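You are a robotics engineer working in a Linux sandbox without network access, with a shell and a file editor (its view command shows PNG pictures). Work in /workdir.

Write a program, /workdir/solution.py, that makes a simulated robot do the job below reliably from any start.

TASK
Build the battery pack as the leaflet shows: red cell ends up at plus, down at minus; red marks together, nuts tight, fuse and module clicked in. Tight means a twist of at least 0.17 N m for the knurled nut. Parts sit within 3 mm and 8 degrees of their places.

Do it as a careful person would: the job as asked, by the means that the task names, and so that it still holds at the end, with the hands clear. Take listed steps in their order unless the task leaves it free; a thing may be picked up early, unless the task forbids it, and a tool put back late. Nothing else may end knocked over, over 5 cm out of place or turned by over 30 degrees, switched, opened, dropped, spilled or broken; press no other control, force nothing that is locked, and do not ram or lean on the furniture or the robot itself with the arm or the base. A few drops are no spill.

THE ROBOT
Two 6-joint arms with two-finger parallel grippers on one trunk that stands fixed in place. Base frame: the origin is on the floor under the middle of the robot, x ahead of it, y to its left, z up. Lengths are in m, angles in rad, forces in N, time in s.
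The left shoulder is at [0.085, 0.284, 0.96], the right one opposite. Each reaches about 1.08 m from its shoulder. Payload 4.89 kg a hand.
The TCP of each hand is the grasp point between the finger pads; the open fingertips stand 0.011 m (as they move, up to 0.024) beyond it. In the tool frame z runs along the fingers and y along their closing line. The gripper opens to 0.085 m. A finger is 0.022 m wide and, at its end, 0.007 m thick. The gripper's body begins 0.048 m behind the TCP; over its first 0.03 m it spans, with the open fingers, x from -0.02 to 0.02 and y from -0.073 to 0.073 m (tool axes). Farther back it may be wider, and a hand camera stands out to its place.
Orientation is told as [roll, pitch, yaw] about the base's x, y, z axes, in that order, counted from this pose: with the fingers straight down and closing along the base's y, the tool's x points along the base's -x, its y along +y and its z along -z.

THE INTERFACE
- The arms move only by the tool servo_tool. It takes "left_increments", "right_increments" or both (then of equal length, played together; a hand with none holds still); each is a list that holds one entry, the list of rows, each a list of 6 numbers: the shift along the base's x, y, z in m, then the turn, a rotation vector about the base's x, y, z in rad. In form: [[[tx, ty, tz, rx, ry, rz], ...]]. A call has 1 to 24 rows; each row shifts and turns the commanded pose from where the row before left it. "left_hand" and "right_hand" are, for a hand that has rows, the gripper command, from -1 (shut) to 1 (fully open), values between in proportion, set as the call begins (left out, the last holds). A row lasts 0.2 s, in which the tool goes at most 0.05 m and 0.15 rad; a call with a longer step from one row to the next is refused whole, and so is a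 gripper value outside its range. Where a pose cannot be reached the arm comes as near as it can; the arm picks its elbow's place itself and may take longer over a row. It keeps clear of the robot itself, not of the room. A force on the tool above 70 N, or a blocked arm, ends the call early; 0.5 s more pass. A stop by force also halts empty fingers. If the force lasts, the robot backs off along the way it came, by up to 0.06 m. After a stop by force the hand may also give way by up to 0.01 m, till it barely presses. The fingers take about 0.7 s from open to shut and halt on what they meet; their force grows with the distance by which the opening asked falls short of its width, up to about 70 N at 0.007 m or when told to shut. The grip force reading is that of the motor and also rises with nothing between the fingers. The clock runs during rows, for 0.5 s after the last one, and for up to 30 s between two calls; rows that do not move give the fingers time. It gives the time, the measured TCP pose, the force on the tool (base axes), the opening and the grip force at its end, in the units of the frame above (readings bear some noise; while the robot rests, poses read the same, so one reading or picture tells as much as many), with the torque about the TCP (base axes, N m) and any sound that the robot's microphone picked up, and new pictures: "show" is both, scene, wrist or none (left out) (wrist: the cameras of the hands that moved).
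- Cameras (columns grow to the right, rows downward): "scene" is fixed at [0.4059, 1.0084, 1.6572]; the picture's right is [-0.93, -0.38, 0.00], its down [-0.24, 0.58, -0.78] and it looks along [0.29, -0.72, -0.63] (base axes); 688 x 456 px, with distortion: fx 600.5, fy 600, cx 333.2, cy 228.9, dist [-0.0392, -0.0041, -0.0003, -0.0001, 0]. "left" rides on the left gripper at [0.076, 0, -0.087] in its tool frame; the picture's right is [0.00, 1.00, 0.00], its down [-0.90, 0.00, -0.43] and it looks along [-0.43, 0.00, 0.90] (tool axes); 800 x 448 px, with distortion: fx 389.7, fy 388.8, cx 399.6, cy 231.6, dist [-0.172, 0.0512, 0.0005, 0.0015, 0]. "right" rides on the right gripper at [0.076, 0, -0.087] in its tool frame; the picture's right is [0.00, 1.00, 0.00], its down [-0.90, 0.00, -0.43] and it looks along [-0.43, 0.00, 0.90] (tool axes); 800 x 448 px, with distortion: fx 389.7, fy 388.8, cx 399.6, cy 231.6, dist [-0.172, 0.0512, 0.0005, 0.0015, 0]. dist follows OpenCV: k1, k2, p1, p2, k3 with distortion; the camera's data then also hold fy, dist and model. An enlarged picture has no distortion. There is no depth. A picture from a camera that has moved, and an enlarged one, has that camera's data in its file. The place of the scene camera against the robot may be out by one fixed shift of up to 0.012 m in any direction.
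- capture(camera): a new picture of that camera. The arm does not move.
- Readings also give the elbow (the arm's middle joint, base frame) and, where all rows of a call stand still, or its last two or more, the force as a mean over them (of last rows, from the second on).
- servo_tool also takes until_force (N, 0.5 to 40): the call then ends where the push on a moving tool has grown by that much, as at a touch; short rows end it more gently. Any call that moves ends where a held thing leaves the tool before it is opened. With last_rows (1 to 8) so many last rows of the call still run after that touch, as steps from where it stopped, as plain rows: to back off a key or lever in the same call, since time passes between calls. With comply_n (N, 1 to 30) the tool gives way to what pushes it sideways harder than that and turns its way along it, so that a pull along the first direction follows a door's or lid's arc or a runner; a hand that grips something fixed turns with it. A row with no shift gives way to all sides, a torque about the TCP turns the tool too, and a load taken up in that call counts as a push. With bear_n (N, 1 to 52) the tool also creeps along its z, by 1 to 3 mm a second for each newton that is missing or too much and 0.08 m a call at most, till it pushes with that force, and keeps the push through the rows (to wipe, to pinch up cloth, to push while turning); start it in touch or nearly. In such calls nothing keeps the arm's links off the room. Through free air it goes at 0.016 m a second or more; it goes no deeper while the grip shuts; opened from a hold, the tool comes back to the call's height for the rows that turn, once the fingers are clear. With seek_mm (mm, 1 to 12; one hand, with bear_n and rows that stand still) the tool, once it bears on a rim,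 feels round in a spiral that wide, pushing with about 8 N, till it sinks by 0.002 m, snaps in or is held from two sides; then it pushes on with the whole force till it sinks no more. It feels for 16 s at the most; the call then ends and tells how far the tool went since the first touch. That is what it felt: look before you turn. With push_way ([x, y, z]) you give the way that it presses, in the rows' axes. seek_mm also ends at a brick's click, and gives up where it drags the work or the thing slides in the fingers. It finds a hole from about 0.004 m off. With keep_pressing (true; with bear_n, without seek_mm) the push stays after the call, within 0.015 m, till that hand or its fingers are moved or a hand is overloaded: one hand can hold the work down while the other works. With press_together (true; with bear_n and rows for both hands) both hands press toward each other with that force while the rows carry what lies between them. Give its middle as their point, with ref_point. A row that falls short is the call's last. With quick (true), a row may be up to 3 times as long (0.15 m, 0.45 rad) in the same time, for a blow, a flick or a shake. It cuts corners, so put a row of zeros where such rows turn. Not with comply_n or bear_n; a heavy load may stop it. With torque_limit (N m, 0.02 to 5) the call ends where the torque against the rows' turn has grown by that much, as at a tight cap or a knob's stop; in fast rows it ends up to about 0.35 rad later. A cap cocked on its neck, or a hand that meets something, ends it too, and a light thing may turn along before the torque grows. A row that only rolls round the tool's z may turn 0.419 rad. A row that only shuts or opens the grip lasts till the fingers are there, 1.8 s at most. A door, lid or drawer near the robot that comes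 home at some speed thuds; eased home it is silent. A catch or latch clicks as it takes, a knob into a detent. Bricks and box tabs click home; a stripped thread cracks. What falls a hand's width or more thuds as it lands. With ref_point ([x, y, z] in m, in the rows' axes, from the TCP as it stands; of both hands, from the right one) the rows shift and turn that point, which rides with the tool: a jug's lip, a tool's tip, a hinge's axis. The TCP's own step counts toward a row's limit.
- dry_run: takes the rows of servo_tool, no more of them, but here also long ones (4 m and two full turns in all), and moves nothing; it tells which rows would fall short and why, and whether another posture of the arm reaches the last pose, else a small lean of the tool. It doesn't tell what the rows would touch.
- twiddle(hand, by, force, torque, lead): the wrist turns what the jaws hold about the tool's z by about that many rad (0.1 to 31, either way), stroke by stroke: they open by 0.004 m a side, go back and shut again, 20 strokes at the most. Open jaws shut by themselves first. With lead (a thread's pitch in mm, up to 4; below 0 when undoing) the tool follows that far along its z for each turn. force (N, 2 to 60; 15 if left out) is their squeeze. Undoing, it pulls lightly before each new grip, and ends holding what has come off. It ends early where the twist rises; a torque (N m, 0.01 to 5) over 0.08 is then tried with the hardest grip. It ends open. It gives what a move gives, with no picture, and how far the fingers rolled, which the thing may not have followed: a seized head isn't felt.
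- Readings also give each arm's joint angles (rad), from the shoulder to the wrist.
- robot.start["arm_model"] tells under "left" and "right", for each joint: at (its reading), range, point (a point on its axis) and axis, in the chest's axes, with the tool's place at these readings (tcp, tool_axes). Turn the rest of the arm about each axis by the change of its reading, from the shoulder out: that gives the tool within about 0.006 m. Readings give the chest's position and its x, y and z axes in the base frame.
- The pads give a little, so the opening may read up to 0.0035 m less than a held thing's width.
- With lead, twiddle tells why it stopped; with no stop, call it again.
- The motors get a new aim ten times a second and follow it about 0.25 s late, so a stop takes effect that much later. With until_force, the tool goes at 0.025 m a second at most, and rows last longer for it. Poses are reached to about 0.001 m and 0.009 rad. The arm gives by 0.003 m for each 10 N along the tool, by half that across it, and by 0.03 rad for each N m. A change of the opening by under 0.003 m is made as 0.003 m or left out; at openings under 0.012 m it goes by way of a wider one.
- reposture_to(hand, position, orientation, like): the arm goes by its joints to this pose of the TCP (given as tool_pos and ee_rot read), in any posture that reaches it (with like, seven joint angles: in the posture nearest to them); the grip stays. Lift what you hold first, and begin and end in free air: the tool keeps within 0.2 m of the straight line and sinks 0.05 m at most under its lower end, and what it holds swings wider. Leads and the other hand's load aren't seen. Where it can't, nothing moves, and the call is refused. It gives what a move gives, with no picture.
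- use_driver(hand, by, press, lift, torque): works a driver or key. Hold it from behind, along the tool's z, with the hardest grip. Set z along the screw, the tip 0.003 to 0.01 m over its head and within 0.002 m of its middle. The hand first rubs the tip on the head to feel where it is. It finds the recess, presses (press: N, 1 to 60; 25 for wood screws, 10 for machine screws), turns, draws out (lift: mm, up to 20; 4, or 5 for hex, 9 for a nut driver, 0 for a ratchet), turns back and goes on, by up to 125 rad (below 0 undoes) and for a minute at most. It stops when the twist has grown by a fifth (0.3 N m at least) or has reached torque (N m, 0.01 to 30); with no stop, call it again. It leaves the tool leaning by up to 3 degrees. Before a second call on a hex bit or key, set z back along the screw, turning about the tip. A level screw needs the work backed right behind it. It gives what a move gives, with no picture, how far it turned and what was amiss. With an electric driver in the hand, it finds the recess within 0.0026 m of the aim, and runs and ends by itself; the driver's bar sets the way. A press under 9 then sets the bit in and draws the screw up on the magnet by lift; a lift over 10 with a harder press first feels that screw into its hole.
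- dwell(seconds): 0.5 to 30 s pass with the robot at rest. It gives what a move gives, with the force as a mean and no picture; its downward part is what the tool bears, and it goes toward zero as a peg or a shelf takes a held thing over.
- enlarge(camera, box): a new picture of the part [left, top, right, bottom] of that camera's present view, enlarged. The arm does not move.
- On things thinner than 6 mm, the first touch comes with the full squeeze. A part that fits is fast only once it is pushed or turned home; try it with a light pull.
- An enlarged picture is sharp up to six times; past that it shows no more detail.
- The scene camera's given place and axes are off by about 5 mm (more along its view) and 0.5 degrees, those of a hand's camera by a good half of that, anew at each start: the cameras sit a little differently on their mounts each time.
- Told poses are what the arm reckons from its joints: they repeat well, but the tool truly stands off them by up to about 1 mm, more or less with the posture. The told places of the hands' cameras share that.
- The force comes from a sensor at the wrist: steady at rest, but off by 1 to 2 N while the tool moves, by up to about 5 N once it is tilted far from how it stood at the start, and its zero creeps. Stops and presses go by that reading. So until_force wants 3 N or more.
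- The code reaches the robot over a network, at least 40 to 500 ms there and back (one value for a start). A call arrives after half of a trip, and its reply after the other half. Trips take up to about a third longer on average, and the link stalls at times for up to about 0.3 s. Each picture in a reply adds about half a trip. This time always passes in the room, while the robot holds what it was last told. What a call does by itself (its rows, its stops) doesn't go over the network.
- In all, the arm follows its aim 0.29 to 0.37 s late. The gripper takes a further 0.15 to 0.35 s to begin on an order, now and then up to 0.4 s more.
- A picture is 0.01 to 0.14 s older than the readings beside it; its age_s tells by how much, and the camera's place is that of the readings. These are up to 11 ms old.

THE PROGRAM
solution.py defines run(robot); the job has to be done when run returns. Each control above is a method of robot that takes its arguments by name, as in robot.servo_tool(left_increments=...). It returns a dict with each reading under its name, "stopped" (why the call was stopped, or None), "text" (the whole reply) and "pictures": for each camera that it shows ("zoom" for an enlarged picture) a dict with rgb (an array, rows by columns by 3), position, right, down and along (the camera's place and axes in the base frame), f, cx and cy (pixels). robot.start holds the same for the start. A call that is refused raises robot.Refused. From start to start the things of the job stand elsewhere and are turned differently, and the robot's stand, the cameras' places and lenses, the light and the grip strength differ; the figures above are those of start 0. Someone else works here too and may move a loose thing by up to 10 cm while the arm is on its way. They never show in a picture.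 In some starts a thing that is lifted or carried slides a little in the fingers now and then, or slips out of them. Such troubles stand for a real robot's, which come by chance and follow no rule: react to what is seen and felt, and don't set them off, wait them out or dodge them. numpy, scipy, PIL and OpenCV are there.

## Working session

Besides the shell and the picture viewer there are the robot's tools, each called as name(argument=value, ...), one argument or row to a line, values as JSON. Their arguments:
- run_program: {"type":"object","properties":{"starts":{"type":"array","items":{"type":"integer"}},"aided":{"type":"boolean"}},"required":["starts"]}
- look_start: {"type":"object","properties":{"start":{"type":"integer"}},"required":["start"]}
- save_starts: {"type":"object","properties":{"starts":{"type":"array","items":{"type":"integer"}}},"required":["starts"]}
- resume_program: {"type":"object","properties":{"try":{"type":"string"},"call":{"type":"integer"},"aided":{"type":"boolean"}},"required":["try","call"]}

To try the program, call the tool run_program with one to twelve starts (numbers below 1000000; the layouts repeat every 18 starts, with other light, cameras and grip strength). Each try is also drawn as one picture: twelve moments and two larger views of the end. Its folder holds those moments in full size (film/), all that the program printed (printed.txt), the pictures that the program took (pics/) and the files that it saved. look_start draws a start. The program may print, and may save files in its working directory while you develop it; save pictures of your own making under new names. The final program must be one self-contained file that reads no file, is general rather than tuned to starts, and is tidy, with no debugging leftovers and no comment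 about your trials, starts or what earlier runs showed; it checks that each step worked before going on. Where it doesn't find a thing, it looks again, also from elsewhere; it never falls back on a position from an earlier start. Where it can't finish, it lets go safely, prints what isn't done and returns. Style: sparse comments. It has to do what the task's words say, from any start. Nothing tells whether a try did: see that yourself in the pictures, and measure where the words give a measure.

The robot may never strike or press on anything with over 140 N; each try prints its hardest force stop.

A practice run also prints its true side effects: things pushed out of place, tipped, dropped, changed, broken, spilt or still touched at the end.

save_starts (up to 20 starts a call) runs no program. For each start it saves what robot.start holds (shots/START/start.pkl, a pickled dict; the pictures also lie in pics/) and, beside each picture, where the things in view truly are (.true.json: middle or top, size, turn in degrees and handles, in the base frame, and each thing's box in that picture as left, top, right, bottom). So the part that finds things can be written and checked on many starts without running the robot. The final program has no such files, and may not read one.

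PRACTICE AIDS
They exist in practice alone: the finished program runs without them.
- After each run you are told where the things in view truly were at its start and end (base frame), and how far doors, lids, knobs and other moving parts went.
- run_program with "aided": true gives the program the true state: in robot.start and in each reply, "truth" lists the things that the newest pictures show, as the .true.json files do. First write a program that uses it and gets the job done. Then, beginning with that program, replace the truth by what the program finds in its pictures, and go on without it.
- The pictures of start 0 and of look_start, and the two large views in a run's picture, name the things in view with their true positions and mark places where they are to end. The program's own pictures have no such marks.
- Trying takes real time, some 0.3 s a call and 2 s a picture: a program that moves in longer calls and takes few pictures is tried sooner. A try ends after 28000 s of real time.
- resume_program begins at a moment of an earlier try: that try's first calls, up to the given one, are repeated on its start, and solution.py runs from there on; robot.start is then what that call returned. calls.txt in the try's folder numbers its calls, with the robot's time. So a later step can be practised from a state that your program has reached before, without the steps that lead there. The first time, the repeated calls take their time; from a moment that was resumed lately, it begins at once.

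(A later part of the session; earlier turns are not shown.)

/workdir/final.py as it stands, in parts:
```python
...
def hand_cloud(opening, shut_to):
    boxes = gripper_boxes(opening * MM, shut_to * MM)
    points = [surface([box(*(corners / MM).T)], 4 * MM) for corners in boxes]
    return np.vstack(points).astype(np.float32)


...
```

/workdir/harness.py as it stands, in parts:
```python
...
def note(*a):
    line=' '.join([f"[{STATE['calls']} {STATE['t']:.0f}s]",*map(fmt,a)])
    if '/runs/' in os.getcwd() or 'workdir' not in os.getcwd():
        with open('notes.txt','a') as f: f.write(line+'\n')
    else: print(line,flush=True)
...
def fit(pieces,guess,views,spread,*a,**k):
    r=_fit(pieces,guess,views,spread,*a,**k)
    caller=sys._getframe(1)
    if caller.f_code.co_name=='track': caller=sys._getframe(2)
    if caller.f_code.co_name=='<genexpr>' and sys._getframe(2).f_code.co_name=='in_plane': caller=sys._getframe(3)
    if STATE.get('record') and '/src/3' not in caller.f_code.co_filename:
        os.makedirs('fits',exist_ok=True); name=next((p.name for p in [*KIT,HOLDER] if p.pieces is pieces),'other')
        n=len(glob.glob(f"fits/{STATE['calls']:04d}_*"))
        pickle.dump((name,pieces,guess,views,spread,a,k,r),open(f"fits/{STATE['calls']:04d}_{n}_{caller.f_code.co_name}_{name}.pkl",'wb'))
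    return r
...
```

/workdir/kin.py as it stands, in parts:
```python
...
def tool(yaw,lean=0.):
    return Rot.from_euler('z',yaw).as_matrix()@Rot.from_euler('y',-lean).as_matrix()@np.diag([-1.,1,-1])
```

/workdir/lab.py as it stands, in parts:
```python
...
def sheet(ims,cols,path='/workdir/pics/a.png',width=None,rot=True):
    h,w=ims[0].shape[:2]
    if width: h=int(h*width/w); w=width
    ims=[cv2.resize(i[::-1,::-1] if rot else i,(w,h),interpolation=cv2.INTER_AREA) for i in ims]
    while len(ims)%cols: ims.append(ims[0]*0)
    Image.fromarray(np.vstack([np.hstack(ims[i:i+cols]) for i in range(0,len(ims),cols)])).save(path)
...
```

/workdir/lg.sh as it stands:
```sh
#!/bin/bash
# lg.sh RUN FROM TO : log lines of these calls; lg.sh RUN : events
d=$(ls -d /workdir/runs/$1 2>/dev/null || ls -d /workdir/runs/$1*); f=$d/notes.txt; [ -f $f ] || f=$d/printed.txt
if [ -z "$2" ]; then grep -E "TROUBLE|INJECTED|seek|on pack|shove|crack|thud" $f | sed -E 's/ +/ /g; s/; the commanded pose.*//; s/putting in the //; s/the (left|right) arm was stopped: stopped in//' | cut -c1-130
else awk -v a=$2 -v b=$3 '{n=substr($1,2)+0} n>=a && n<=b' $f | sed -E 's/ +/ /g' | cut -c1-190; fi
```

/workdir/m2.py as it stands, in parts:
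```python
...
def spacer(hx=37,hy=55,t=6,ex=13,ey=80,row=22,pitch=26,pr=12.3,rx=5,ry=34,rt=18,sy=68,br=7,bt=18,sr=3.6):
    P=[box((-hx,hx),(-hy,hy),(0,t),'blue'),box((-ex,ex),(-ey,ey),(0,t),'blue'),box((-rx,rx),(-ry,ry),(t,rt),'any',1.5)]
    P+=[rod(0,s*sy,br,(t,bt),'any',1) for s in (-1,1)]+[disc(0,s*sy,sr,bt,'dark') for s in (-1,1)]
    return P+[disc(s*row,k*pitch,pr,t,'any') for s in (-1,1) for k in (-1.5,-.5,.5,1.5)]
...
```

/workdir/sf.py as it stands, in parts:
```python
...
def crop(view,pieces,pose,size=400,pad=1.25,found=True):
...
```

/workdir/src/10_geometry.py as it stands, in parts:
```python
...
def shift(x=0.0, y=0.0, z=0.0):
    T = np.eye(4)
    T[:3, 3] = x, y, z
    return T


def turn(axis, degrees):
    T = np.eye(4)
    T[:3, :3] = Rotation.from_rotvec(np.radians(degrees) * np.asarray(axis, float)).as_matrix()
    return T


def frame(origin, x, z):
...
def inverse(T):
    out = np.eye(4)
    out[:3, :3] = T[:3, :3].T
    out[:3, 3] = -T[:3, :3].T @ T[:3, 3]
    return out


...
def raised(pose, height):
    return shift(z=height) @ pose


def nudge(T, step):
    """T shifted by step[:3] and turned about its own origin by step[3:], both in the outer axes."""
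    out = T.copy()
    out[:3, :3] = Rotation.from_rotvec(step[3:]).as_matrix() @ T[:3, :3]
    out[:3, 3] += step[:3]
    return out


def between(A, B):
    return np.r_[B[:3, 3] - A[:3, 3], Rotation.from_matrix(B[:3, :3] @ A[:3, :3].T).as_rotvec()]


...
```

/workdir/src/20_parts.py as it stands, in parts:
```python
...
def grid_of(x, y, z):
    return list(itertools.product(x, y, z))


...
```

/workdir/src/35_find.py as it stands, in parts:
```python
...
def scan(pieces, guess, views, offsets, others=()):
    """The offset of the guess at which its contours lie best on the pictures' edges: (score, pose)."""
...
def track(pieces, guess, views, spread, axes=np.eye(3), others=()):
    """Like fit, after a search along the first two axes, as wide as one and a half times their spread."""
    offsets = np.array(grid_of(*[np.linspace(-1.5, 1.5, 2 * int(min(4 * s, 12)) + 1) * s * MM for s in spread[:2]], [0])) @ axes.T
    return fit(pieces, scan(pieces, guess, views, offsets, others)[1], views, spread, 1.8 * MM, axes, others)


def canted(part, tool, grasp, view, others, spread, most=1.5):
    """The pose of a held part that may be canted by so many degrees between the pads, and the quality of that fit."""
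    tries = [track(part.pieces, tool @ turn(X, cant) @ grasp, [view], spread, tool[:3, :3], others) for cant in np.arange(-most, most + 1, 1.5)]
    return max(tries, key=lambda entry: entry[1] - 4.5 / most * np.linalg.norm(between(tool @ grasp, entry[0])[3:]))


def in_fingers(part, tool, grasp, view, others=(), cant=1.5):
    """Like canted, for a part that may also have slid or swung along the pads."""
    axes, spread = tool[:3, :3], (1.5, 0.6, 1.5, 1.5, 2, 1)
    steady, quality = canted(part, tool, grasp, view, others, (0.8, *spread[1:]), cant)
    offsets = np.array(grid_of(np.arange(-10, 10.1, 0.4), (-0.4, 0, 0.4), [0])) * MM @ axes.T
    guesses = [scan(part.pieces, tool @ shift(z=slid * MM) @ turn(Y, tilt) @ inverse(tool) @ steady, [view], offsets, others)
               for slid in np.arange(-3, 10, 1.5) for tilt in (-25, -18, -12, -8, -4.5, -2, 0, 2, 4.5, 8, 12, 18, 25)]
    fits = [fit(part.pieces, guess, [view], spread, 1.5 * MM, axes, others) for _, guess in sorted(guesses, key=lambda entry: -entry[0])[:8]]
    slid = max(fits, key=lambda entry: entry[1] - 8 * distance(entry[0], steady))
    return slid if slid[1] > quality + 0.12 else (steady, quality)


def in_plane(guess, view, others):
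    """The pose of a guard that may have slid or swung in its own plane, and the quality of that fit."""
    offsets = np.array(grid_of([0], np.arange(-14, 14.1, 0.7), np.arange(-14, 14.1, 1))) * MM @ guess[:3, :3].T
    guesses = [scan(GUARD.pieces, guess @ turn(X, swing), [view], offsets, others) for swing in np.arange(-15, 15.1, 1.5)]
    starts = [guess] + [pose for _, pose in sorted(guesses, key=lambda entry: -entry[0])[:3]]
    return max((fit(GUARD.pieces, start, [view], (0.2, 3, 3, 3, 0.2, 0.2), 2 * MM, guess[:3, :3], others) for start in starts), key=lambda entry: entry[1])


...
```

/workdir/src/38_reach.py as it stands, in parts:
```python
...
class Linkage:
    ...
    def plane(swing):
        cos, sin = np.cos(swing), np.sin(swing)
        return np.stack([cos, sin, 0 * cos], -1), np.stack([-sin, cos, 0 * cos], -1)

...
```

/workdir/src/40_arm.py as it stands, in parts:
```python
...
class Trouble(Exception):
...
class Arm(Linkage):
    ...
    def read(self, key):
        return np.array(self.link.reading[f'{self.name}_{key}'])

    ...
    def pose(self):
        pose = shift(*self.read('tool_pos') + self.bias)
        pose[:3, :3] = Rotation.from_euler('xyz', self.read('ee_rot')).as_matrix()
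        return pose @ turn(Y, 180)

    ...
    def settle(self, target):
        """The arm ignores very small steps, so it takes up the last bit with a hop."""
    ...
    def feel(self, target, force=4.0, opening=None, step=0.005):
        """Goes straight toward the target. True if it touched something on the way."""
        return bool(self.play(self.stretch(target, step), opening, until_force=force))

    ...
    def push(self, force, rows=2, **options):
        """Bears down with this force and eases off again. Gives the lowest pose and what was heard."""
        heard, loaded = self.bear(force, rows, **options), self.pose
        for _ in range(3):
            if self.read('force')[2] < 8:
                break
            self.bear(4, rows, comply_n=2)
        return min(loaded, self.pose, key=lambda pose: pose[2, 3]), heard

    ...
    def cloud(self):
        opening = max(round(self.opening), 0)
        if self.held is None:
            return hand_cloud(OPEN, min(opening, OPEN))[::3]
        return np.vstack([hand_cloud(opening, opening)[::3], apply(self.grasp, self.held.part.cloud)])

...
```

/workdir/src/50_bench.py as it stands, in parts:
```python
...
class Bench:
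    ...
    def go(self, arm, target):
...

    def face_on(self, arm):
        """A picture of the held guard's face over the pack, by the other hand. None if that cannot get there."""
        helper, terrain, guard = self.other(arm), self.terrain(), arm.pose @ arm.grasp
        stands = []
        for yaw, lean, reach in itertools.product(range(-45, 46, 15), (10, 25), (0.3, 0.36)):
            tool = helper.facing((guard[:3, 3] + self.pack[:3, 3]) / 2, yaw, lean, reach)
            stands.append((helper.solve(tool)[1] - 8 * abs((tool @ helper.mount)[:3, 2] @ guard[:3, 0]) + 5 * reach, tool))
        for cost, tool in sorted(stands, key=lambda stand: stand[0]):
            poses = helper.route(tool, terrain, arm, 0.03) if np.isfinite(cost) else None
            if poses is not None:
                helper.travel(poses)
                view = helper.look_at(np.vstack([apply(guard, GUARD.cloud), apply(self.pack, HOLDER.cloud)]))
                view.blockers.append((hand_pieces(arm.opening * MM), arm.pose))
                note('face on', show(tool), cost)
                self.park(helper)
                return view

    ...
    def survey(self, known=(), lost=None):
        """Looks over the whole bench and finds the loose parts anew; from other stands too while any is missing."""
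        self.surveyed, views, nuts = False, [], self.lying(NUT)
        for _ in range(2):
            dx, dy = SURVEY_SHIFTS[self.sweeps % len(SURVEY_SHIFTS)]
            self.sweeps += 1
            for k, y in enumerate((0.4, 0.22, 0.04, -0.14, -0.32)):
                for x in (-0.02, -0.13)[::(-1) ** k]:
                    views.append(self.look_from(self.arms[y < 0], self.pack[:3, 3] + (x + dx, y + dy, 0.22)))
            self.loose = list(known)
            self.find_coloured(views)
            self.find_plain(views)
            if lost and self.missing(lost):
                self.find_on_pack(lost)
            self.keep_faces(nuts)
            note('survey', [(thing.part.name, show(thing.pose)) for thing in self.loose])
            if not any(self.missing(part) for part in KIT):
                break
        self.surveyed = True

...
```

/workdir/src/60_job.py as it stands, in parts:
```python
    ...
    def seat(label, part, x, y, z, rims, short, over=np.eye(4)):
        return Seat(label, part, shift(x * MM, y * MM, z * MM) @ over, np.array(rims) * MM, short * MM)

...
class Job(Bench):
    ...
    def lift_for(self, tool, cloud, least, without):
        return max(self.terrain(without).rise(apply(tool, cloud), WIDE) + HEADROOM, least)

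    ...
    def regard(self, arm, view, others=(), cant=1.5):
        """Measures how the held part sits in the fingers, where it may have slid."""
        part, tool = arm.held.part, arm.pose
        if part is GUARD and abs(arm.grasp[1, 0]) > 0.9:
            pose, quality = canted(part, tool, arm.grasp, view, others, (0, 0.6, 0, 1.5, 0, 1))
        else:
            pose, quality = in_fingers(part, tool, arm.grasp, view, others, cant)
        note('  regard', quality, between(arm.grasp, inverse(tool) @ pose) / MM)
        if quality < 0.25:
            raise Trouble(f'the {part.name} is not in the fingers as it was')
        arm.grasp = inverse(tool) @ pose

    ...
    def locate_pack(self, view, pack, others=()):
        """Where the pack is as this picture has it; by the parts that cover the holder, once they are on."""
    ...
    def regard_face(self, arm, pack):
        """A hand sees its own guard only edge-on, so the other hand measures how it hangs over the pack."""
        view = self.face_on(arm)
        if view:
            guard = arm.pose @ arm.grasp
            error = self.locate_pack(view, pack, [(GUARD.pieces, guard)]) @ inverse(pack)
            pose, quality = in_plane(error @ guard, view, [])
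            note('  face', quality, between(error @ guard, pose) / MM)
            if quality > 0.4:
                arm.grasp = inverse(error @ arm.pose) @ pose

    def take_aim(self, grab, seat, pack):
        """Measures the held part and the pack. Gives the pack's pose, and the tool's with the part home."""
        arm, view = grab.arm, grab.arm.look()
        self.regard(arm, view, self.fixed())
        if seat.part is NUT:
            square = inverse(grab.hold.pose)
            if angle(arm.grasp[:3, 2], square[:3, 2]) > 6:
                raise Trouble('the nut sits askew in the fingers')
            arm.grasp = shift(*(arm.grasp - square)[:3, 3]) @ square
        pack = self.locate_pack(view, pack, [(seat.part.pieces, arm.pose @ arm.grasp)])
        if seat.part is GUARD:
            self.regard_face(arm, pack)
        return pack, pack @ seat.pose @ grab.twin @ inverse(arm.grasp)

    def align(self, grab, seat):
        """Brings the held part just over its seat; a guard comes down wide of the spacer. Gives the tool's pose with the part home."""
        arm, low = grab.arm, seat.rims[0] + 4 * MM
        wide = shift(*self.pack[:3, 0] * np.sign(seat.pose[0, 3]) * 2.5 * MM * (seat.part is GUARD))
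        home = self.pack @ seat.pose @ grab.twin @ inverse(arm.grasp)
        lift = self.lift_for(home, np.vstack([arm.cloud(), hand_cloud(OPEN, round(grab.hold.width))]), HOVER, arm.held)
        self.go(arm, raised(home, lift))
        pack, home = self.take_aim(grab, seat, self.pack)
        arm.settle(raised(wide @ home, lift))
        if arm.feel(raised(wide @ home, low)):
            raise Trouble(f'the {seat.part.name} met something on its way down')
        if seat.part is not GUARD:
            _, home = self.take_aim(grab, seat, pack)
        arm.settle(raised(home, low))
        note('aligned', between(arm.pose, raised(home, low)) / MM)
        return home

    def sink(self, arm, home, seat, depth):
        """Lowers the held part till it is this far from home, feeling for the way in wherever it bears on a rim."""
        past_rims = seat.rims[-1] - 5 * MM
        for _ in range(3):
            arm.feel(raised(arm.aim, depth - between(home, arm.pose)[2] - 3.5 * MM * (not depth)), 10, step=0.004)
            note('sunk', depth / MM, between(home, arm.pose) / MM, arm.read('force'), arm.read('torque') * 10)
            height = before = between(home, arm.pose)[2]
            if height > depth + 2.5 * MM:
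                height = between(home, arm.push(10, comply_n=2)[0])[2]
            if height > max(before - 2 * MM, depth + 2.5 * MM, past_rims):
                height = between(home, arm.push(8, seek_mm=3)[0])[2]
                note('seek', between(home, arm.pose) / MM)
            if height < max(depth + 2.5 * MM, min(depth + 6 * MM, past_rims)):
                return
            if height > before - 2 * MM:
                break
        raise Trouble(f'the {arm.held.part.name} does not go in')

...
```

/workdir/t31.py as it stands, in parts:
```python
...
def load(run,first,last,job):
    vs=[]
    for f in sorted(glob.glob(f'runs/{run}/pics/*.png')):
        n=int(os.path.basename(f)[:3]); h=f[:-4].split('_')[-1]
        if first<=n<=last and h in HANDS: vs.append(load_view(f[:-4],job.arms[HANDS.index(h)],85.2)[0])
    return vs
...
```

```bash
cd /workdir && ./lg.sh 029_start45 0 999; ls runs/029_start45/fits; cat sf.py
```

```text
[415 892s] plan guard at x 40 0.8613,-0.3247,0.7874/1/0 1.29 ((right 0 17 0.00) (right 0 9 13.60)) False
[417 898s] confirm guard 0.74 [ 1.2 0.2 0. -7.3 -1.9 0.4]
[420 904s] closed 3.20 76.3 [-4.8 -0.3 0.9]
[424 913s] regard 0.47 [-0. -0.9 -0. 8.1 0. 1.1]
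[424 913s] pack 0.59 [ 0.1 -0. -0. -0. 0. -1.2]
[426 918s] face on 0.6793,0.0035,0.9693/155/-15 -4.36
[427 922s] pack 0.70 [ 0.5 0.1 -0.1 -0.1 -0.1 -1.3]
[427 922s] face 0.75 [ 0. 0.6 -1. -17.5 -0. -0.1]
[432 931s] aligned [-1. -0. -0.2 2. 0.3 7.4]
[433 932s] sunk 13.60 [ 1. 0.4 21.8 -2. -0.3 -7.4] [-1.3 -0.3 1.2] [ 0.8 -1.3 0.2]
[434 934s] bear 10 [-0.2 -0.4 0.2 2. -4. -0.1] [-1.2 -0.1 9.4] None 
[435 935s] bear 4 [ 0.3 0.2 0. -2. 2. 0. ] [-1.1 -0.3 4.6] None 
[436 939s] bear 8 [ -0.3 -1.9 -15.3 7. 7. 9.1] [-1.2 -0.7 1.3] None it sank and bears again, or is held from two sides; the com
[436 939s] seek [ 0.8 -1.7 6.7 5. 4.7 1.7]
[439 942s] pack 0.54 [ 0.1 -0.4 0. -0. 0. -1.3]
[439 942s] seated 0.42 [ 0. 0. -1.9 -8.7 -1.3 0.7]
[442 950s] press touch [ 0.3 0.4 0.3 2. -2. 0.2] [-1. -0.6 1.6]
[443 952s] bear 12 [ 0.4 0. -0.5 0. -2. -0. ] [-3.6 -1.6 11.5] None 
[444 953s] bear 4 [-0.1 0. 0.2 -0. 2. 0. ] [-1.6 -0.5 4.7] None 
[444 953s] pressed [ 0.7 0.4 -0.2 2. -4. 0.2]
[445 954s] CHECKPOINT 
[445 954s] plan guard at x -40 0.8618,-0.1957,0.7865/1/-180 1.22 ((right 0 17 0.00) (right 0 9 13.60)) False
[447 956s] confirm guard 0.64 [ 0. 0.7 -0. 7. 6.4 -24.1]
[450 963s] closed 3.20 76.2 [-4.7 0. 1.9]
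[453 968s] regard 0.25 [ 0. -2.2 -0. 28.3 0. 1.1]
[453 968s] pack 0.56 [-0. -0.5 0. 0. 0.1 -2.2]
[455 972s] face on 0.5951,0.0156,1.0078/155/-15 -3.95
[456 976s] pack 0.55 [ 0.4 0.3 0. 0.1 0. -3. ]
[456 976s] face 0.85 [ 0. -1.2 -0.4 -15.6 -0. -0.5]
[460 983s] aligned [ 0.4 -0.3 -0.2 -2.3 5.3 2.8]
[461 985s] sunk 13.60 [ 0.4 0.4 21.5 2.4 -7.3 -2.8] [-0.8 -0.3 1.4] [ 0.4 -2. 0.1]
[462 986s] bear 10 [-0.4 0.1 0. 0. -3. -0. ] [-0.4 -0.2 9. ] None 
[463 987s] bear 4 [ 0.2 0. 0. -0. 3. 0. ] [-1.1 -0.5 5. ] None 
[464 991s] bear 8 [ 0.3 -0.7 -9.3 0. -10. -6.1] [-1.2 -0.3 1.1] None it sank and bears again, or is held from two sides; the com
[464 991s] seek [ 0.5 -0.2 12.2 2.4 -17.3 -9. ]
[467 994s] pack 0.52 [-0.2 -0.4 0. 0. 0.1 -0.9]
[467 994s] seated 0.83 [ 0. 0. -1. -2.4 7.5 -1.7]
[470 1002s] press touch [ 0.4 -0.2 0.2 3. 0. 2.2] [-1.5 -0.6 1.1]
[471 1003s] bear 12 [ 0.7 0.2 -0.6 -1. -5. -1. ] [-1.4 -1.9 11.5] None 
[472 1005s] bear 4 [-0.4 0. 0.2 2. 3. 1. ] [-1. -1. 4.4] None 
[472 1005s] pressed [ 1.1 -0. -0.4 2. -5. 1.2]
[473 1006s] CHECKPOINT 
[473 1006s] REAL {'servo_tool': [50, 158, 114], 'capture': [6, 4, 0], 'enlarge': [2, 2, 0]} cpu 7
0424_0_locate_pack_other.pkl
0427_0_locate_pack_other.pkl
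0427_1_regard_face_guard.pkl
0427_2_regard_face_guard.pkl
0427_3_regard_face_guard.pkl
0427_4_regard_face_guard.pkl
0439_0_locate_pack_other.pkl
0439_1_sighting_guard.pkl
0453_0_locate_pack_other.pkl
0456_0_locate_pack_other.pkl
0456_1_regard_face_guard.pkl
0456_2_regard_face_guard.pkl
0456_3_regard_face_guard.pkl
0456_4_regard_face_guard.pkl
0467_0_locate_pack_other.pkl
0467_1_sighting_guard.pkl
"""sf.py [-r] files: overlay of recorded fits (-r: refit with present code)"""
from lab import *
def crop(view,pieces,pose,size=400,pad=1.25,found=True):
    px=view.project(apply(pose,np.vstack([p.points for p in pieces]))); px=np.clip(px,0,view.size); c=(px.min(0)+px.max(0))/2; h=max((px.max(0)-px.min(0)).max()/2*pad,25)
    k=size/2/h; M=np.array([[k,0,size/2-k*c[0]],[0,k,size/2-k*c[1]]])
    im=cv2.warpAffine(view.rgb,M,(size,size),flags=cv2.INTER_CUBIC)
    im=(255*(im/255.)**.75).astype(np.uint8)
    f=match(pieces,pose,view,0.7*MM) if found else [[]]
    if len(f[0]):
        ok=(np.abs(misses(pose,view,f))<max(.39*MM,1.04*view.pixel_size(pose[:3,3])))&(f[3]>.5)
        for (u,v),g in zip(view.project(apply(pose,f[0]))@M[:,:2].T+M[:,2],ok): cv2.circle(im,(int(u*16),int(v*16)),18,(0,255,255) if g else (255,0,255),-1,cv2.LINE_AA,4)
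    return im
if __name__=='__main__':
    a=sys.argv[1:]; refit='-r' in a; ims=[]
    size=next((int(x[2:]) for x in a if x.startswith('-s')),400)
    for f in [x for x in a if x[0]!='-']:
        name,pieces,guess,views,spread,ar,k,(pose,q)=pickle.load(open(f,'rb'))
        if refit:
            pieces={**PARTS,'holder':HOLDER}[name].pieces if name!='other' else pieces
            pose,q=fit(pieces,guess,views,spread,*ar,**k)
        print(os.path.basename(f),round(q,2),between(guess,pose)/MM)
        ims+=[crop(v,pieces,pose,size) for v in views]
    sheet(ims,min(len(ims),1600//size))
```

```bash
cd /workdir && python3 - <<'E'
from lab import *
import sf
R='029_start45'; ims=[]
for f in ('0427_1_regard_face_guard','0456_1_regard_face_guard'):
    name,pieces,guess,views,spread,ar,k,(pose,q)=pickle.load(open(f'runs/{R}/fits/{f}.pkl','rb'))
    ims.append(sf.crop(views[0],pieces,pose,600,1.8))
for f in ('0424_0_locate_pack_other','0453_0_locate_pack_other'):
    name,pieces,guess,views,spread,ar,k,(pose,q)=pickle.load(open(f'runs/{R}/fits/{f}.pkl','rb'))
    ims.append(cv2.resize(views[0].rgb[:,176:624],(600,600),interpolation=cv2.INTER_CUBIC))
sheet(ims,2)
E
```

```text
(no output)
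```

View /workdir/pics/a.png

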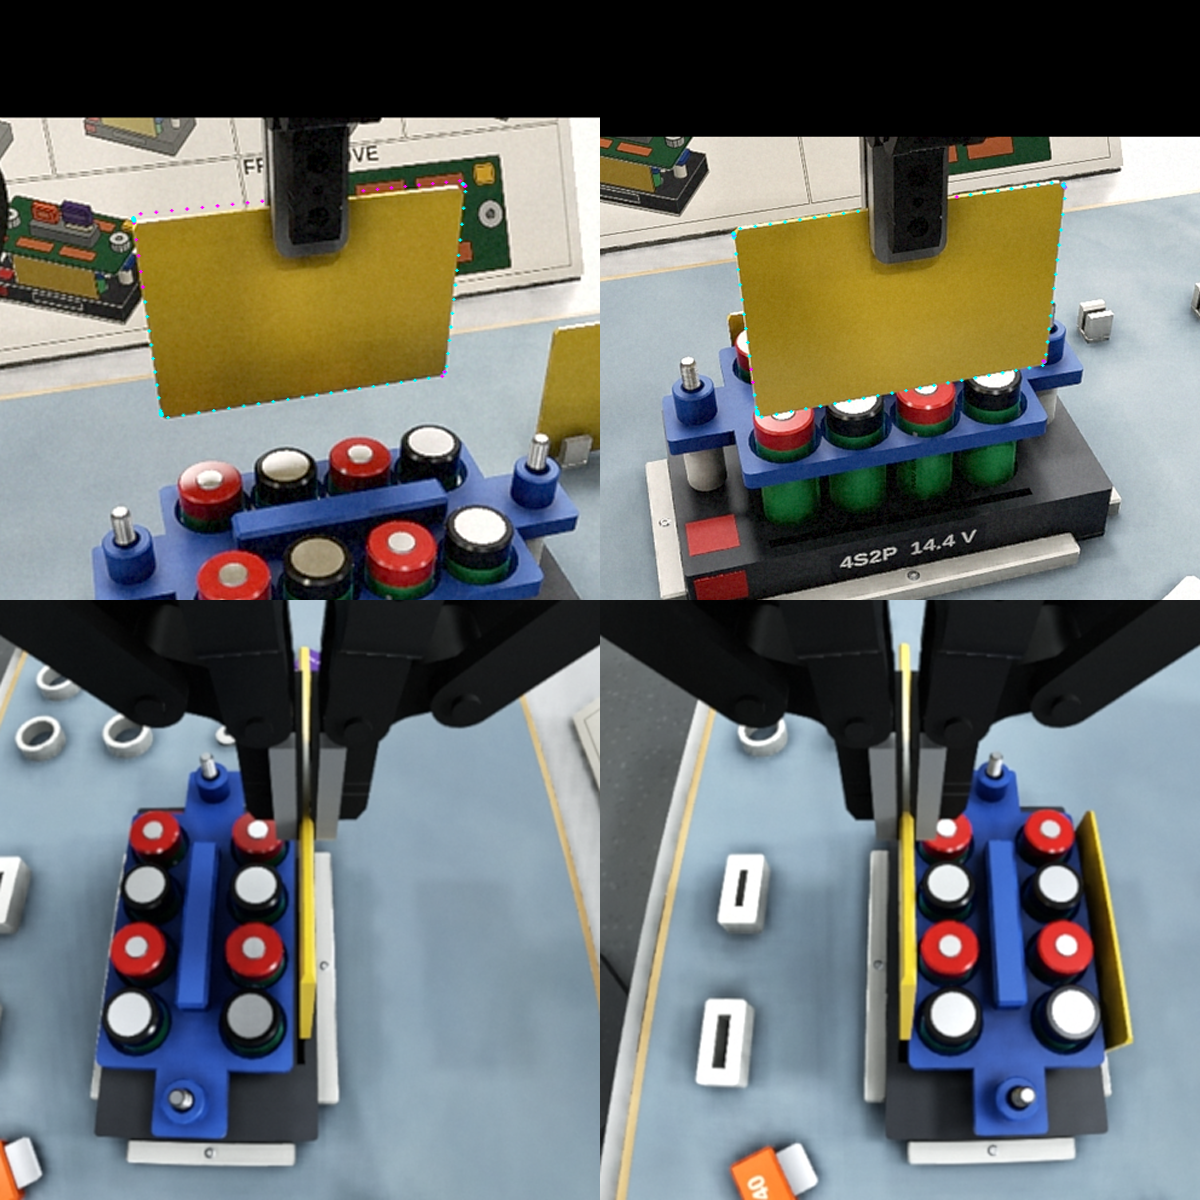

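```bash
cd /workdir && for r in runs/02[3-8]*; do [ -f $r/notes.txt ] || continue; echo "== $r"; awk '/plan guard/{on=1} /plan contact/{on=0} on' $r/notes.txt | grep -E "sunk|seek|regard|TROUBLE" | sed -E 's/ +/ /g; s/^\[[0-9]+ [0-9]+s\]//; s/\] \[.*/]/' | head -9 | tr '\n' ';' | cut -c1-520; echo; done
```

```text
== runs/024_start19

== runs/024_start20

== runs/024_start25

== runs/024_start26

== runs/024_start28

== runs/024_start29
 regard 0.87 [ 0.9 0.4 0. 0.1 -6.5 -2.9]; regard 0.97 [ 0.7 -0.1 0.2 -1.1 -0.7 -0.4]; sunk 13.60 [-0.2 -0.1 13.6 -3.1 -1. 4.6]; regard 0.89 [-1. -0. -0. -4.2 -8. 1. ]; regard 0.97 [ 0.3 0. -0.2 -2.6 1.2 -0.3]; sunk 13.60 [ 0.1 0.8 14.1 0.4 3.8 1.2];

== runs/024_start30
 regard 0.89 [-1.3 1. -0.1 3.3 -3.2 1.9]; regard 0.90 [ 0.3 -0. -0.1 -1.4 -2.2 -0.7]; sunk 13.60 [-0. -0.8 13.8 3.8 -0.9 -1.1]; regard 0.85 [ -0.8 0.8 0.1 -13.9 -15.8 0.8]; regard 0.87 [ 0. -0. 0. 2. -1.7 -0.3]; sunk 13.60 [-0.3 -0.1 12.9 -0.8 -6.7 -3.1];

== runs/024_start31
 regard 0.85 [-1. 0.8 0.1 -0.6 -4.5 -2.7]; regard 0.95 [ 0.4 0.5 0.1 -3.6 -13.4 -1.7]; sunk 12.60 [ 0.1 0.1 13.5 5.4 -7.4 -1.5]; TROUBLE putting in the guard at x -40 the guard is not where it was; regard 0.89 [ 1.5 0.8 0.1 -2.9 0.4 -1.9]; regard 0.89 [ 0.6 -0. -0.1 -0.2 1.8 -0.4]; sunk 12.60 [ 0.3 0.7 12.2 4.5 -1.9 -2.3];

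== runs/024_start32
 regard 0.74 [ 1.2 -1.1 -0. -8.8 0.5 -3.6]; regard 0.75 [ 0.2 -0. -0.2 2.3 2.4 -2.2]; sunk 12.60 [-0.1 0.3 13. -3.6 -1. -1.7]; TROUBLE putting in the guard at x -40 the guard lies where no hand can take it; regard 0.80 [ 0.2 2. -0.1 -22.2 -6.8 -4. ]; regard 0.92 [-0.2 -0.7 -0. 21.4 -1. -0.9]; sunk 13.60 [-0.3 0.3 13.8 1.8 -1.8 0.1];

== runs/024_start33

== runs/024_start34
 regard 0.78 [-1.2 1. -0. 4.9 0.3 2.1]; regard 0.75 [ 0.7 -0. -0.1 1.3 1.6 -1.5]; sunk 12.60 [ 0.2 0.3 22.2 4.2 -5.2 4.5]; seek [ 3.7 1.4 2.8 3.2 30.8 9.7]; TROUBLE putting in the guard at x 40 the guard does not sit in its place; TROUBLE putting in the guard at x -40 the guard is not where it was; regard 0.92 [ 0.6 -0.1 -0.1 -2.5 -3.6 -1.3]; regard 0.83 [-0.7 0.4 0.1 -0.5 -1.9 -2.1]; sunk 13.60 [ 0.4 0.2 13.9 5.4 1.4 5.2];

== runs/024_start39

== runs/025_start30

== runs/026_start30

== runs/027_start37
 regard 0.72 [-0.3 -0.6 0.1 1.3 2. -1.2]; regard 0.88 [-0.8 0. 3. 10.7 24.1 2.4]; sunk 13.60 [-0.2 0.5 14.4 -1.2 1. -3.9]; regard 0.88 [-1.6 -0.6 8.9 -3.5 12.8 1.4]; regard 0.98 [-0.1 0.4 -0. 3.1 -0.6 1.4]; sunk 13.60 [ 0.4 -0.6 13.2 1. 4.3 -2. ];

== runs/027_start38
 regard 0.99 [-1. 0. -0. 0. -0.2 -1.1]; regard 0.99 [-0.3 -0. 0.2 -1.4 0.3 -0.6]; sunk 13.60 [ 0.5 0.1 13.7 7. 2.8 5.1]; regard 0.77 [-1.2 -0.4 -0.1 0.7 -4.4 3.4]; regard 0.97 [ -1.5 0.6 1.6 1.4 -20.6 -3.5]; sunk 13.60 [ 0.7 -0.2 13.9 -0.4 3.2 -2.5];

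== runs/027_start43
 regard 0.75 [ 1.1 0.1 -0. 0.8 1.6 0.8]; regard 0.81 [-0.6 0.1 -0. 2.2 2.6 0.4]; sunk 12.60 [ 0.7 -0.2 13.4 -2.5 7.4 4.1]; regard 0.95 [-0. 0.5 -0. -1. -2.9 -0.6]; TROUBLE putting in the guard at x -40 the guard met something on its way down; TROUBLE putting in the guard at x -40 a pose is out of the right arm's reach; TROUBLE putting in the guard at x -40 a pose is out of the right arm's reach; TROUBLE putting in the guard at x -40 a pose is out of the right arm's reach; TROUBLE putting in the guard at x -40 a pos

== runs/027_start48
 regard 0.88 [-1.4 -0.9 -0.3 3.5 -7.9 -1.1]; regard 0.88 [-0.6 -0.4 0.1 2. -3.7 1.1]; sunk 13.60 [ 0.1 -0.3 13.2 -2.1 -3.8 7.7]; regard 0.89 [-0.2 -1. 0.2 -5.3 -7.8 -4.1]; regard 0.84 [ 0.1 -0.4 -0.2 4.3 -1.8 -0. ]; sunk 13.60 [-0.3 -0.4 13.6 -0.9 -3.3 -1.3];

== runs/027_start57
 regard 0.81 [ -0.6 -0.8 0.4 -1.7 -21.3 0.9]; regard 0.83 [ 0.1 -0. -0. -1.2 0.3 -1.1]; sunk 12.60 [-0.1 0.5 12.5 -2.4 -5.7 1.7]; regard 0.86 [-1.2 -0.5 -0.1 -8. 14.7 -1.1]; regard 0.93 [ 0.3 -0.1 -0.1 2.6 -0. -0.1]; sunk 12.60 [-0.1 -0.3 12.5 -0.7 -1.9 4.2];

== runs/028_start44
 regard 0.91 [-3.4 -0.8 4.4 6.9 7.7 0.7]; regard 0.89 [ 0. -0.3 0. 2.5 0.6 3.1]; sunk 13.60 [-0.1 0.7 14.2 -7.3 3.9 -0.8]; regard 0.89 [ 0.1 -0.8 -0.2 0.2 -4.6 0.8]; regard 0.90 [ 0.2 -0. -0.2 -3. -0. -1.3]; sunk 13.60 [ 0.1 0.2 13.4 -0.2 -1.2 4.1];

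== runs/028_start45
 regard 0.74 [-0.6 -0.4 -0.2 7.8 -1.4 1.5]; regard 0.79 [-0.6 -1. 1.5 3.7 0.5 6.6]; sunk 13.60 [ 0.5 0.2 13.5 -0.1 -2.4 1.3]; regard 0.74 [-0.4 -0.9 0. -1.9 -2.9 -0.7]; regard 0.90 [ -5.3 -0.9 5.9 -1.8 -81.1 1. ]; sunk 13.60 [ 0.7 -0. 13.1 -1.7 -4.5 -3. ]; TROUBLE putting in the guard at x -40 the guard does not sit in its place; regard 0.58 [ 3.1 -1.2 2.2 -11.3 144.5 -1.6]; regard 0.59 [ 1.3 -0.1 0. 2.2 2.4 0.2];

== runs/028_start46
 regard 0.70 [ 4.7 1. 4.4 3.7 -35.7 -1.3]; regard 0.57 [-0.5 -0.6 -0. 27.9 -4.4 -2.2]; sunk 13.60 [ 0.6 0. 13.7 -0.4 -0.2 -2.4]; regard 0.79 [-0.6 0.8 -0. -5.8 -9. 0.3]; regard 0.74 [-0.1 -0. -0. -0.5 -0.8 1.1]; sunk 13.60 [ 0. -0.1 13.5 5. -1. 0.6];

== runs/028_start51
 regard 0.68 [ 6.8 -0.5 -3.1 -2.3 3.1 1.6]; regard 0.77 [ -1.5 -0.1 -0.9 -1.8 -28.8 3.4]; sunk 12.60 [-0. 0.1 12.3 5.4 1.3 -6.7]; regard 0.77 [ -1.3 -0.4 0.1 -5.2 -19.5 1.6]; regard 0.99 [ 0. 0.3 0. -3.3 -4. -0. ]; sunk 12.60 [-0.6 0.7 12.3 0.4 -2.7 4.6];

== runs/028_start61
 regard 0.93 [ -2.4 0.5 -0.9 1.1 -39. -3. ]; regard 0.94 [ 0.2 0.5 -0. -2.9 0.6 -1.1]; sunk 12.60 [-0.3 0.1 12.4 6.3 2.9 6.3]; regard 0.92 [ 0. 0.5 0. 2.2 -4.1 -0.8]; regard 0.92 [-0.3 0. 0. 1. 0.8 0.6]; sunk 12.60 [ 0.6 0.2 12.8 2.5 2.2 1.3];
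```

```bash
cd /workdir && cat > t50.py <<'E'
from lab import *
import sf
R='029_start45'; ims=[]
for f,d in (('0424_0_locate_pack_other',[0,-.9,0,8.1,0,1.1]),('0453_0_locate_pack_other',[0,-2.2,0,28.3,0,1.1])):
    name,pieces,guess,views,spread,ar,k,(pose,q)=pickle.load(open(f'runs/{R}/fits/{f}.pkl','rb'))
    v=views[0]; tool=v.blockers[0][1]; others=ar[-1]; after=others[0][1]
    grasp=nudge(inverse(tool)@after,-np.array(d)*MM)
    print((grasp*[1,1,1,1000]).round(3)[:3])
    for cant in (-1.5,0,1.5):
        for sp in ((0,.6,0,1.5,0,1),(.8,.6,1.5,1.5,2,1)):
            p,q=track(GUARD.pieces,tool@turn(X,cant)@grasp,[v],sp,tool[:3,:3],[])
            print(cant,sp[0],round(q,2),(between(grasp,inverse(tool)@p)/MM).round(1))
    for p in (tool@grasp,after): 
        im=sf.crop(v,GUARD.pieces,p,1400,1.05); ims.append(im[:,550:850])
sheet(ims,4)
E
python3 t50.py
```

```text
[[-0.002 -1.    -0.002  0.332]
 [-1.     0.002 -0.008  0.019]
 [ 0.008  0.002 -1.    46.6  ]]
-1.5 0 0.36 [ -0.    0.3  -0.  -23.3   0.   -0.6]
-1.5 0.8 0.54 [ -0.3   0.3   0.4 -23.3   4.7  -0.6]
0 0 0.47 [-0.  -0.9  0.   7.9  0.   0.9]
0 0.8 0.66 [-0.7 -0.9  0.1  7.1 -5.4  0.6]
1.5 0 0.38 [ 0.  -1.6 -0.  29.2  0.   1.5]
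1.5 0.8 0.61 [-0.7 -1.3  0.  22.3 -6.1 -0.7]
[[ 0.01  -1.     0.004 -0.328]
 [-1.    -0.01   0.01   0.022]
 [-0.01  -0.004 -1.    46.064]]
-1.5 0 0.0 [  0.    1.7  -0.  -26.2   0.    0. ]
-1.5 0.8 0.09 [  1.2   1.7   0.1 -26.2   2.    0. ]
0 0 0.0 [ 0.   0.9  0.  -0.  -0.   0. ]
0 0.8 0.16 [ 1.1  0.9  0.   0.1 -2.8  0. ]
1.5 0 0.26 [ 0.  -2.2 -0.  27.7  0.   1.3]
1.5 0.8 0.55 [ 0.8 -2.2  0.1 28.3 -0.7  1.1]
```

View /workdir/pics/a.png

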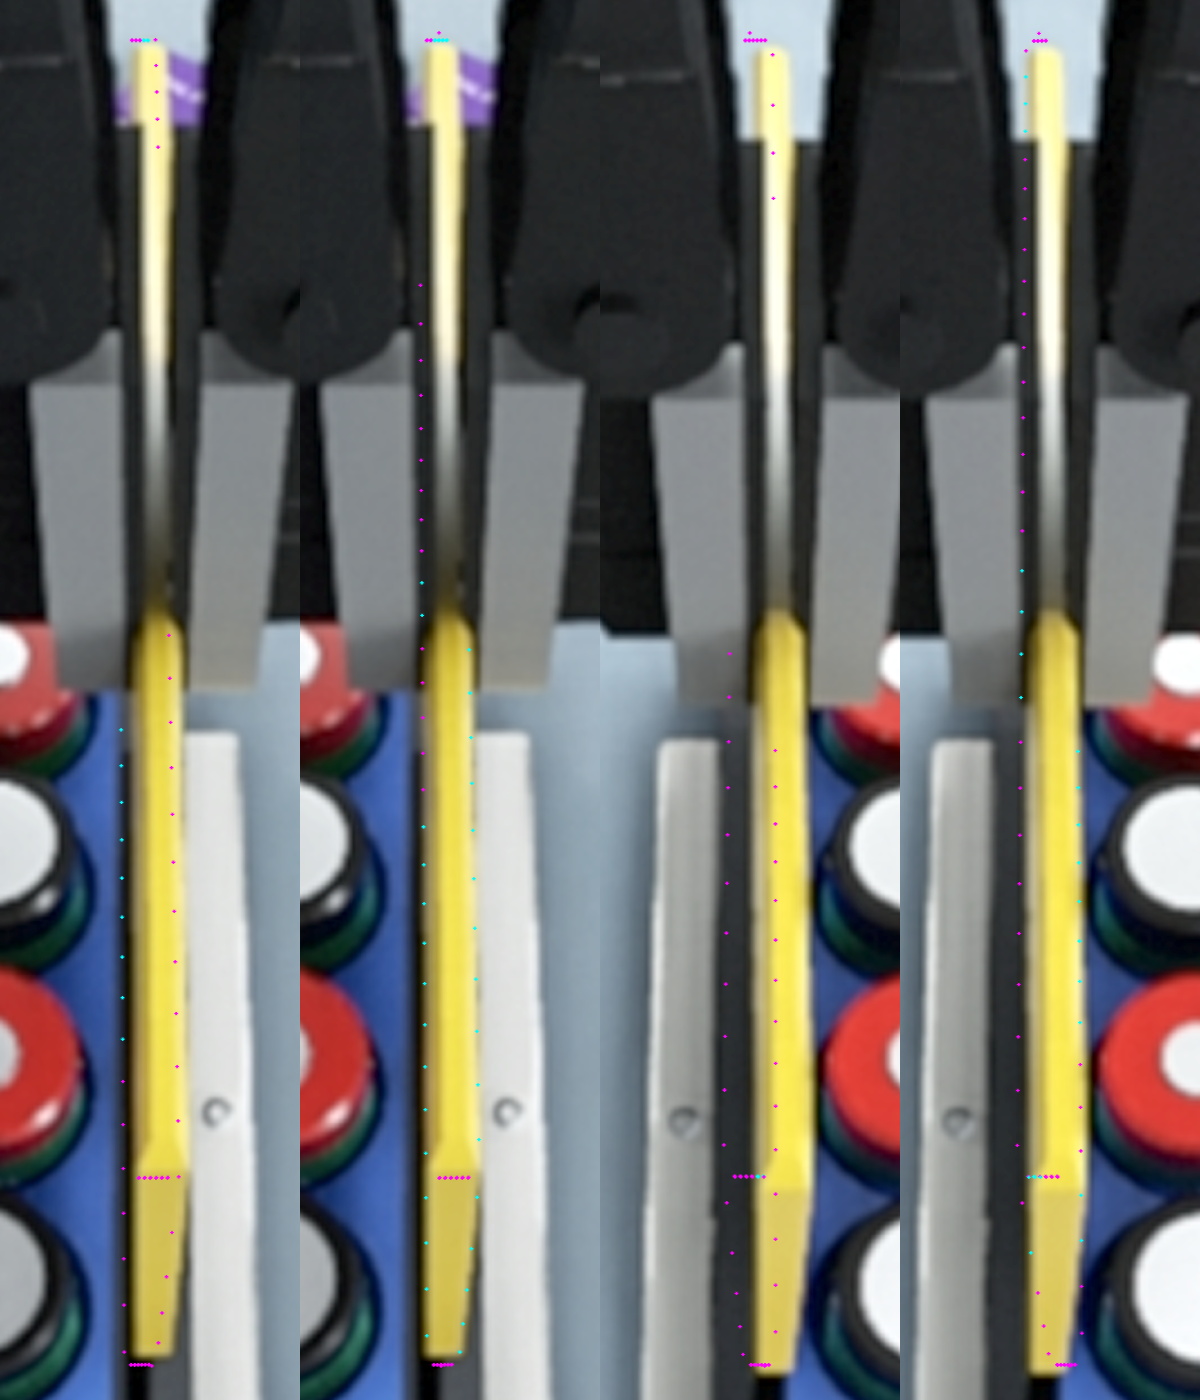

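```bash
cd /workdir && cat runs/02[78]*/notes.txt | grep aligned | sed -E 's/.*aligned \[//; s/\]//' | python3 -c "
import sys,numpy as np
a=np.array([[float(x) for x in l.split()] for l in sys.stdin]); d=np.hypot(a[:,0],a[:,1]); print(len(a),np.percentile(d,[25,50,75,90,97,100]).round(2), np.percentile(np.linalg.norm(a[:,3:],axis=1),[25,50,75,90,100]).round(1))"; sed -n 427,434p runs/029_start45/calls.txt | cut -c1-600
```

```text
172 [0.2  0.36 0.54 0.71 0.91 1.4 ] [ 3.5  5.   6.6  8.5 11.5]
427 922.1 s servo_tool
428 923.9 s servo_tool
429 925.2 s servo_tool
430 928.3 s servo_tool
431 929.6 s servo_tool
432 931.0 s servo_tool
433 932.5 s servo_tool
434 933.6 s servo_tool
```

```bash
cd /workdir && python3 - <<'E'
def sub(p,a,b):
    s=open(p).read(); assert s.count(a)==1,(p,a,s.count(a)); open(p,'w').write(s.replace(a,b))
s=open('src/35_find.py').read()
a=s.index('def canted('); b=s.index('    offsets = np.array(grid_of(np.arange(-10, 10.1, 0.4)')
s=s[:a]+'''def in_fingers(part, tool, grasp, view, others=(), cant=1.5):
    """The pose of a held part, which may have slid, swung or canted between the pads, and the quality of that fit."""
    axes, spread = tool[:3, :3], (1.5, 0.6, 1.5, 1.5, 2, 1)
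    tries = [track(part.pieces, tool @ turn(X, a) @ grasp, [view], (0.8, *spread[1:]), axes, others) for a in np.arange(-cant, cant + 1, 1.5)]
    steady, quality = max(tries, key=lambda entry: entry[1] - 4.5 / cant * np.linalg.norm(between(tool @ grasp, entry[0])[3:]))
'''+s[b:]
open('src/35_find.py','w').write(s)
sub('src/35_find.py','''def in_plane(guess, view, others):
    """The pose of a guard that may have slid or swung in its own plane, and the quality of that fit."""
    offsets = np.array(grid_of([0], np.arange(-14, 14.1, 0.7), np.arange(-14, 14.1, 1))) * MM @ guess[:3, :3].T
    guesses = [scan(GUARD.pieces, guess @ turn(X, swing), [view], offsets, others) for swing in np.arange(-15, 15.1, 1.5)]
    starts = [guess] + [pose for _, pose in sorted(guesses, key=lambda entry: -entry[0])[:3]]
    return max((fit(GUARD.pieces, start, [view], (0.2, 3, 3, 3, 0.2, 0.2), 2 * MM, guess[:3, :3], others) for start in starts), key=lambda entry: entry[1])
''','''def edge_on(tool, grasp, view):
    """Like in_fingers for a guard held by its faces. Its own hand's camera cannot tell a slide in its plane."""
    normal = Y * np.sign(grasp[1, 0])
    square = frame(grasp[:3, 3] * (1, 0, 1), normal, np.cross(normal, grasp[:3, 1]))
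    return track(GUARD.pieces[:1], tool @ square, [view], (0, 1.2, 0, 0.5, 0, 0.5), tool[:3, :3])


def face_on(guess, view):
    """The pose of a guard that may have slid or swung in its own plane, and the quality of that fit."""
    sheet, axes = GUARD.pieces[:1], guess[:3, :3]
    offsets = np.array(grid_of([0], np.arange(-14, 14.1, 0.7), np.arange(-14, 14.1))) * MM @ axes.T
    guesses = [scan(sheet, guess @ turn(X, swing), [view], offsets) for swing in np.arange(-15, 15.1, 1.5)]
    starts = [guess] + [pose for _, pose in sorted(guesses, key=lambda entry: -entry[0])[:3]]
    return max((fit(sheet, start, [view], (0.2, 3, 3, 3, 0.2, 0.2), 2 * MM, axes) for start in starts), key=lambda entry: entry[1])
''')
sub('src/50_bench.py','def face_on(self, arm):','def side_view(self, arm):')
sub('src/60_job.py','self.face_on(arm)','self.side_view(arm)')
sub('src/60_job.py','in_plane(error @ guard, view, [])','face_on(error @ guard, view)')
sub('src/60_job.py','canted(part, tool, arm.grasp, view, others, (0, 0.6, 0, 1.5, 0, 1))','edge_on(tool, arm.grasp, view)')
sub('src/60_job.py','''        pack = self.locate_pack(view, pack, [(seat.part.pieces, arm.pose @ arm.grasp)])
        if seat.part is GUARD:
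            self.regard_face(arm, pack)
        return pack, pack @ seat.pose @ grab.twin @ inverse(arm.grasp)
''','''        return self.locate_pack(view, pack, [(seat.part.pieces, arm.pose @ arm.grasp)])
''')
sub('src/60_job.py','''    def take_aim(self, grab, seat, pack):
        """Measures the held part and the pack. Gives the pack's pose, and the tool's with the part home."""
''','''    def take_aim(self, grab, seat, pack):
        """Measures the held part and the pack in one picture. Gives the pack's pose."""
''')
s=open('src/60_job.py').read()
a=s.index('    def align(self, grab, seat):'); b=s.index('    def sink(self')
s=s[:a]+'''    def align(self, grab, seat):
        """Brings the held part just over its seat; a guard comes down wide of the spacer. Gives the tool's pose with the part home."""
        def home():
            return pack @ seat.pose @ grab.twin @ inverse(arm.grasp)

        arm, pack, low = grab.arm, self.pack, seat.rims[0] + 4 * MM
        wide = shift(*pack[:3, 0] * np.sign(seat.pose[0, 3]) * 2.5 * MM * (seat.part is GUARD))
        lift = self.lift_for(home(), np.vstack([arm.cloud(), hand_cloud(OPEN, round(grab.hold.width))]), HOVER, arm.held)
        self.go(arm, raised(home(), lift))
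        pack = self.take_aim(grab, seat, pack)
        if seat.part is GUARD:
            self.regard_face(arm, pack)
        arm.settle(raised(wide @ home(), lift))
        if arm.feel(raised(wide @ home(), low)):
            raise Trouble(f'the {seat.part.name} met something on its way down')
        pack = self.take_aim(grab, seat, pack)
        arm.settle(raised(home(), low))
        note('aligned', between(arm.pose, raised(home(), low)) / MM)
        return home()

'''+s[b:]
open('src/60_job.py','w').write(s)
sub('src/40_arm.py','''        for _ in range(2):
            miss = between(self.pose, target)''','''        for _ in range(3):
            miss = between(self.pose, target)''')
sub('harness.py',"=='in_plane'","=='face_on'")
sub('harness.py',"if caller.f_code.co_name=='track': caller=sys._getframe(2)\n","if caller.f_code.co_name=='track': caller=sys._getframe(2)\n    if caller.f_code.co_name=='edge_on': caller=sys._getframe(3)\n")
E
cat > t50.py <<'E'
from lab import *
import sf
R='029_start45'; ims=[]
for f,d in (('0424_0_locate_pack_other',[0,-.9,0,8.1,0,1.1]),('0453_0_locate_pack_other',[0,-2.2,0,28.3,0,1.1])):
    name,pieces,guess,views,spread,ar,k,(pose,q)=pickle.load(open(f'runs/{R}/fits/{f}.pkl','rb'))
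    v=views[0]; tool=v.blockers[0][1]; others=ar[-1]; after=others[0][1]
    grasp=nudge(inverse(tool)@after,-np.array(d)*MM)
    p,q=edge_on(tool,grasp,v); print(q,(inverse(tool)@p*[1,1,1,1000]).round(3)[:3])
    im=sf.crop(v,GUARD.pieces[:1],p,1000,1.05); ims.append(im[:,400:600])
for f in ('0427_1_regard_face_guard','0456_1_regard_face_guard'):
    name,pieces,guess,views,spread,ar,k,(pose,q)=pickle.load(open(f'runs/{R}/fits/{f}.pkl','rb'))
    for st in ([0]*6,[0,.008,-.006,.15,0,0],[0,-.006,.01,-.1,0,0]):
        g=guess@nudge(np.eye(4),np.array(st,float)); t=time.time(); p,q=face_on(g,views[0]); print(round(q,2),(between(guess,p)/MM).round(1),round(time.time()-t,1))
sheet(ims,2)
E
python3 t50.py
```

```text
0.5961538553237915 [[ 0.001 -1.    -0.002  0.332]
 [-1.    -0.001  0.001 -1.021]
 [-0.001  0.002 -1.    46.6  ]]
0.6730769276618958 [[ 0.    -1.     0.004 -0.328]
 [-1.    -0.    -0.001 -1.4  ]
 [ 0.001 -0.004 -1.    46.064]]
0.72 [ 0.   0.6  0.9 -3.8 -0.   0. ] 0.2
0.72 [-0.   0.7  0.9 -4.5 -0.  -0. ] 0.2
0.72 [-0.   0.7  1.  -2.7  0.   0. ] 0.1
0.88 [  0.   -1.2  -0.2 -24.5   0.1  -0.8] 0.2
0.89 [  0.   -1.2  -0.2 -25.3   0.2  -0.8] 0.2
0.88 [ -0.   -1.1  -0.2 -24.3   0.1  -0.7] 0.1
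```

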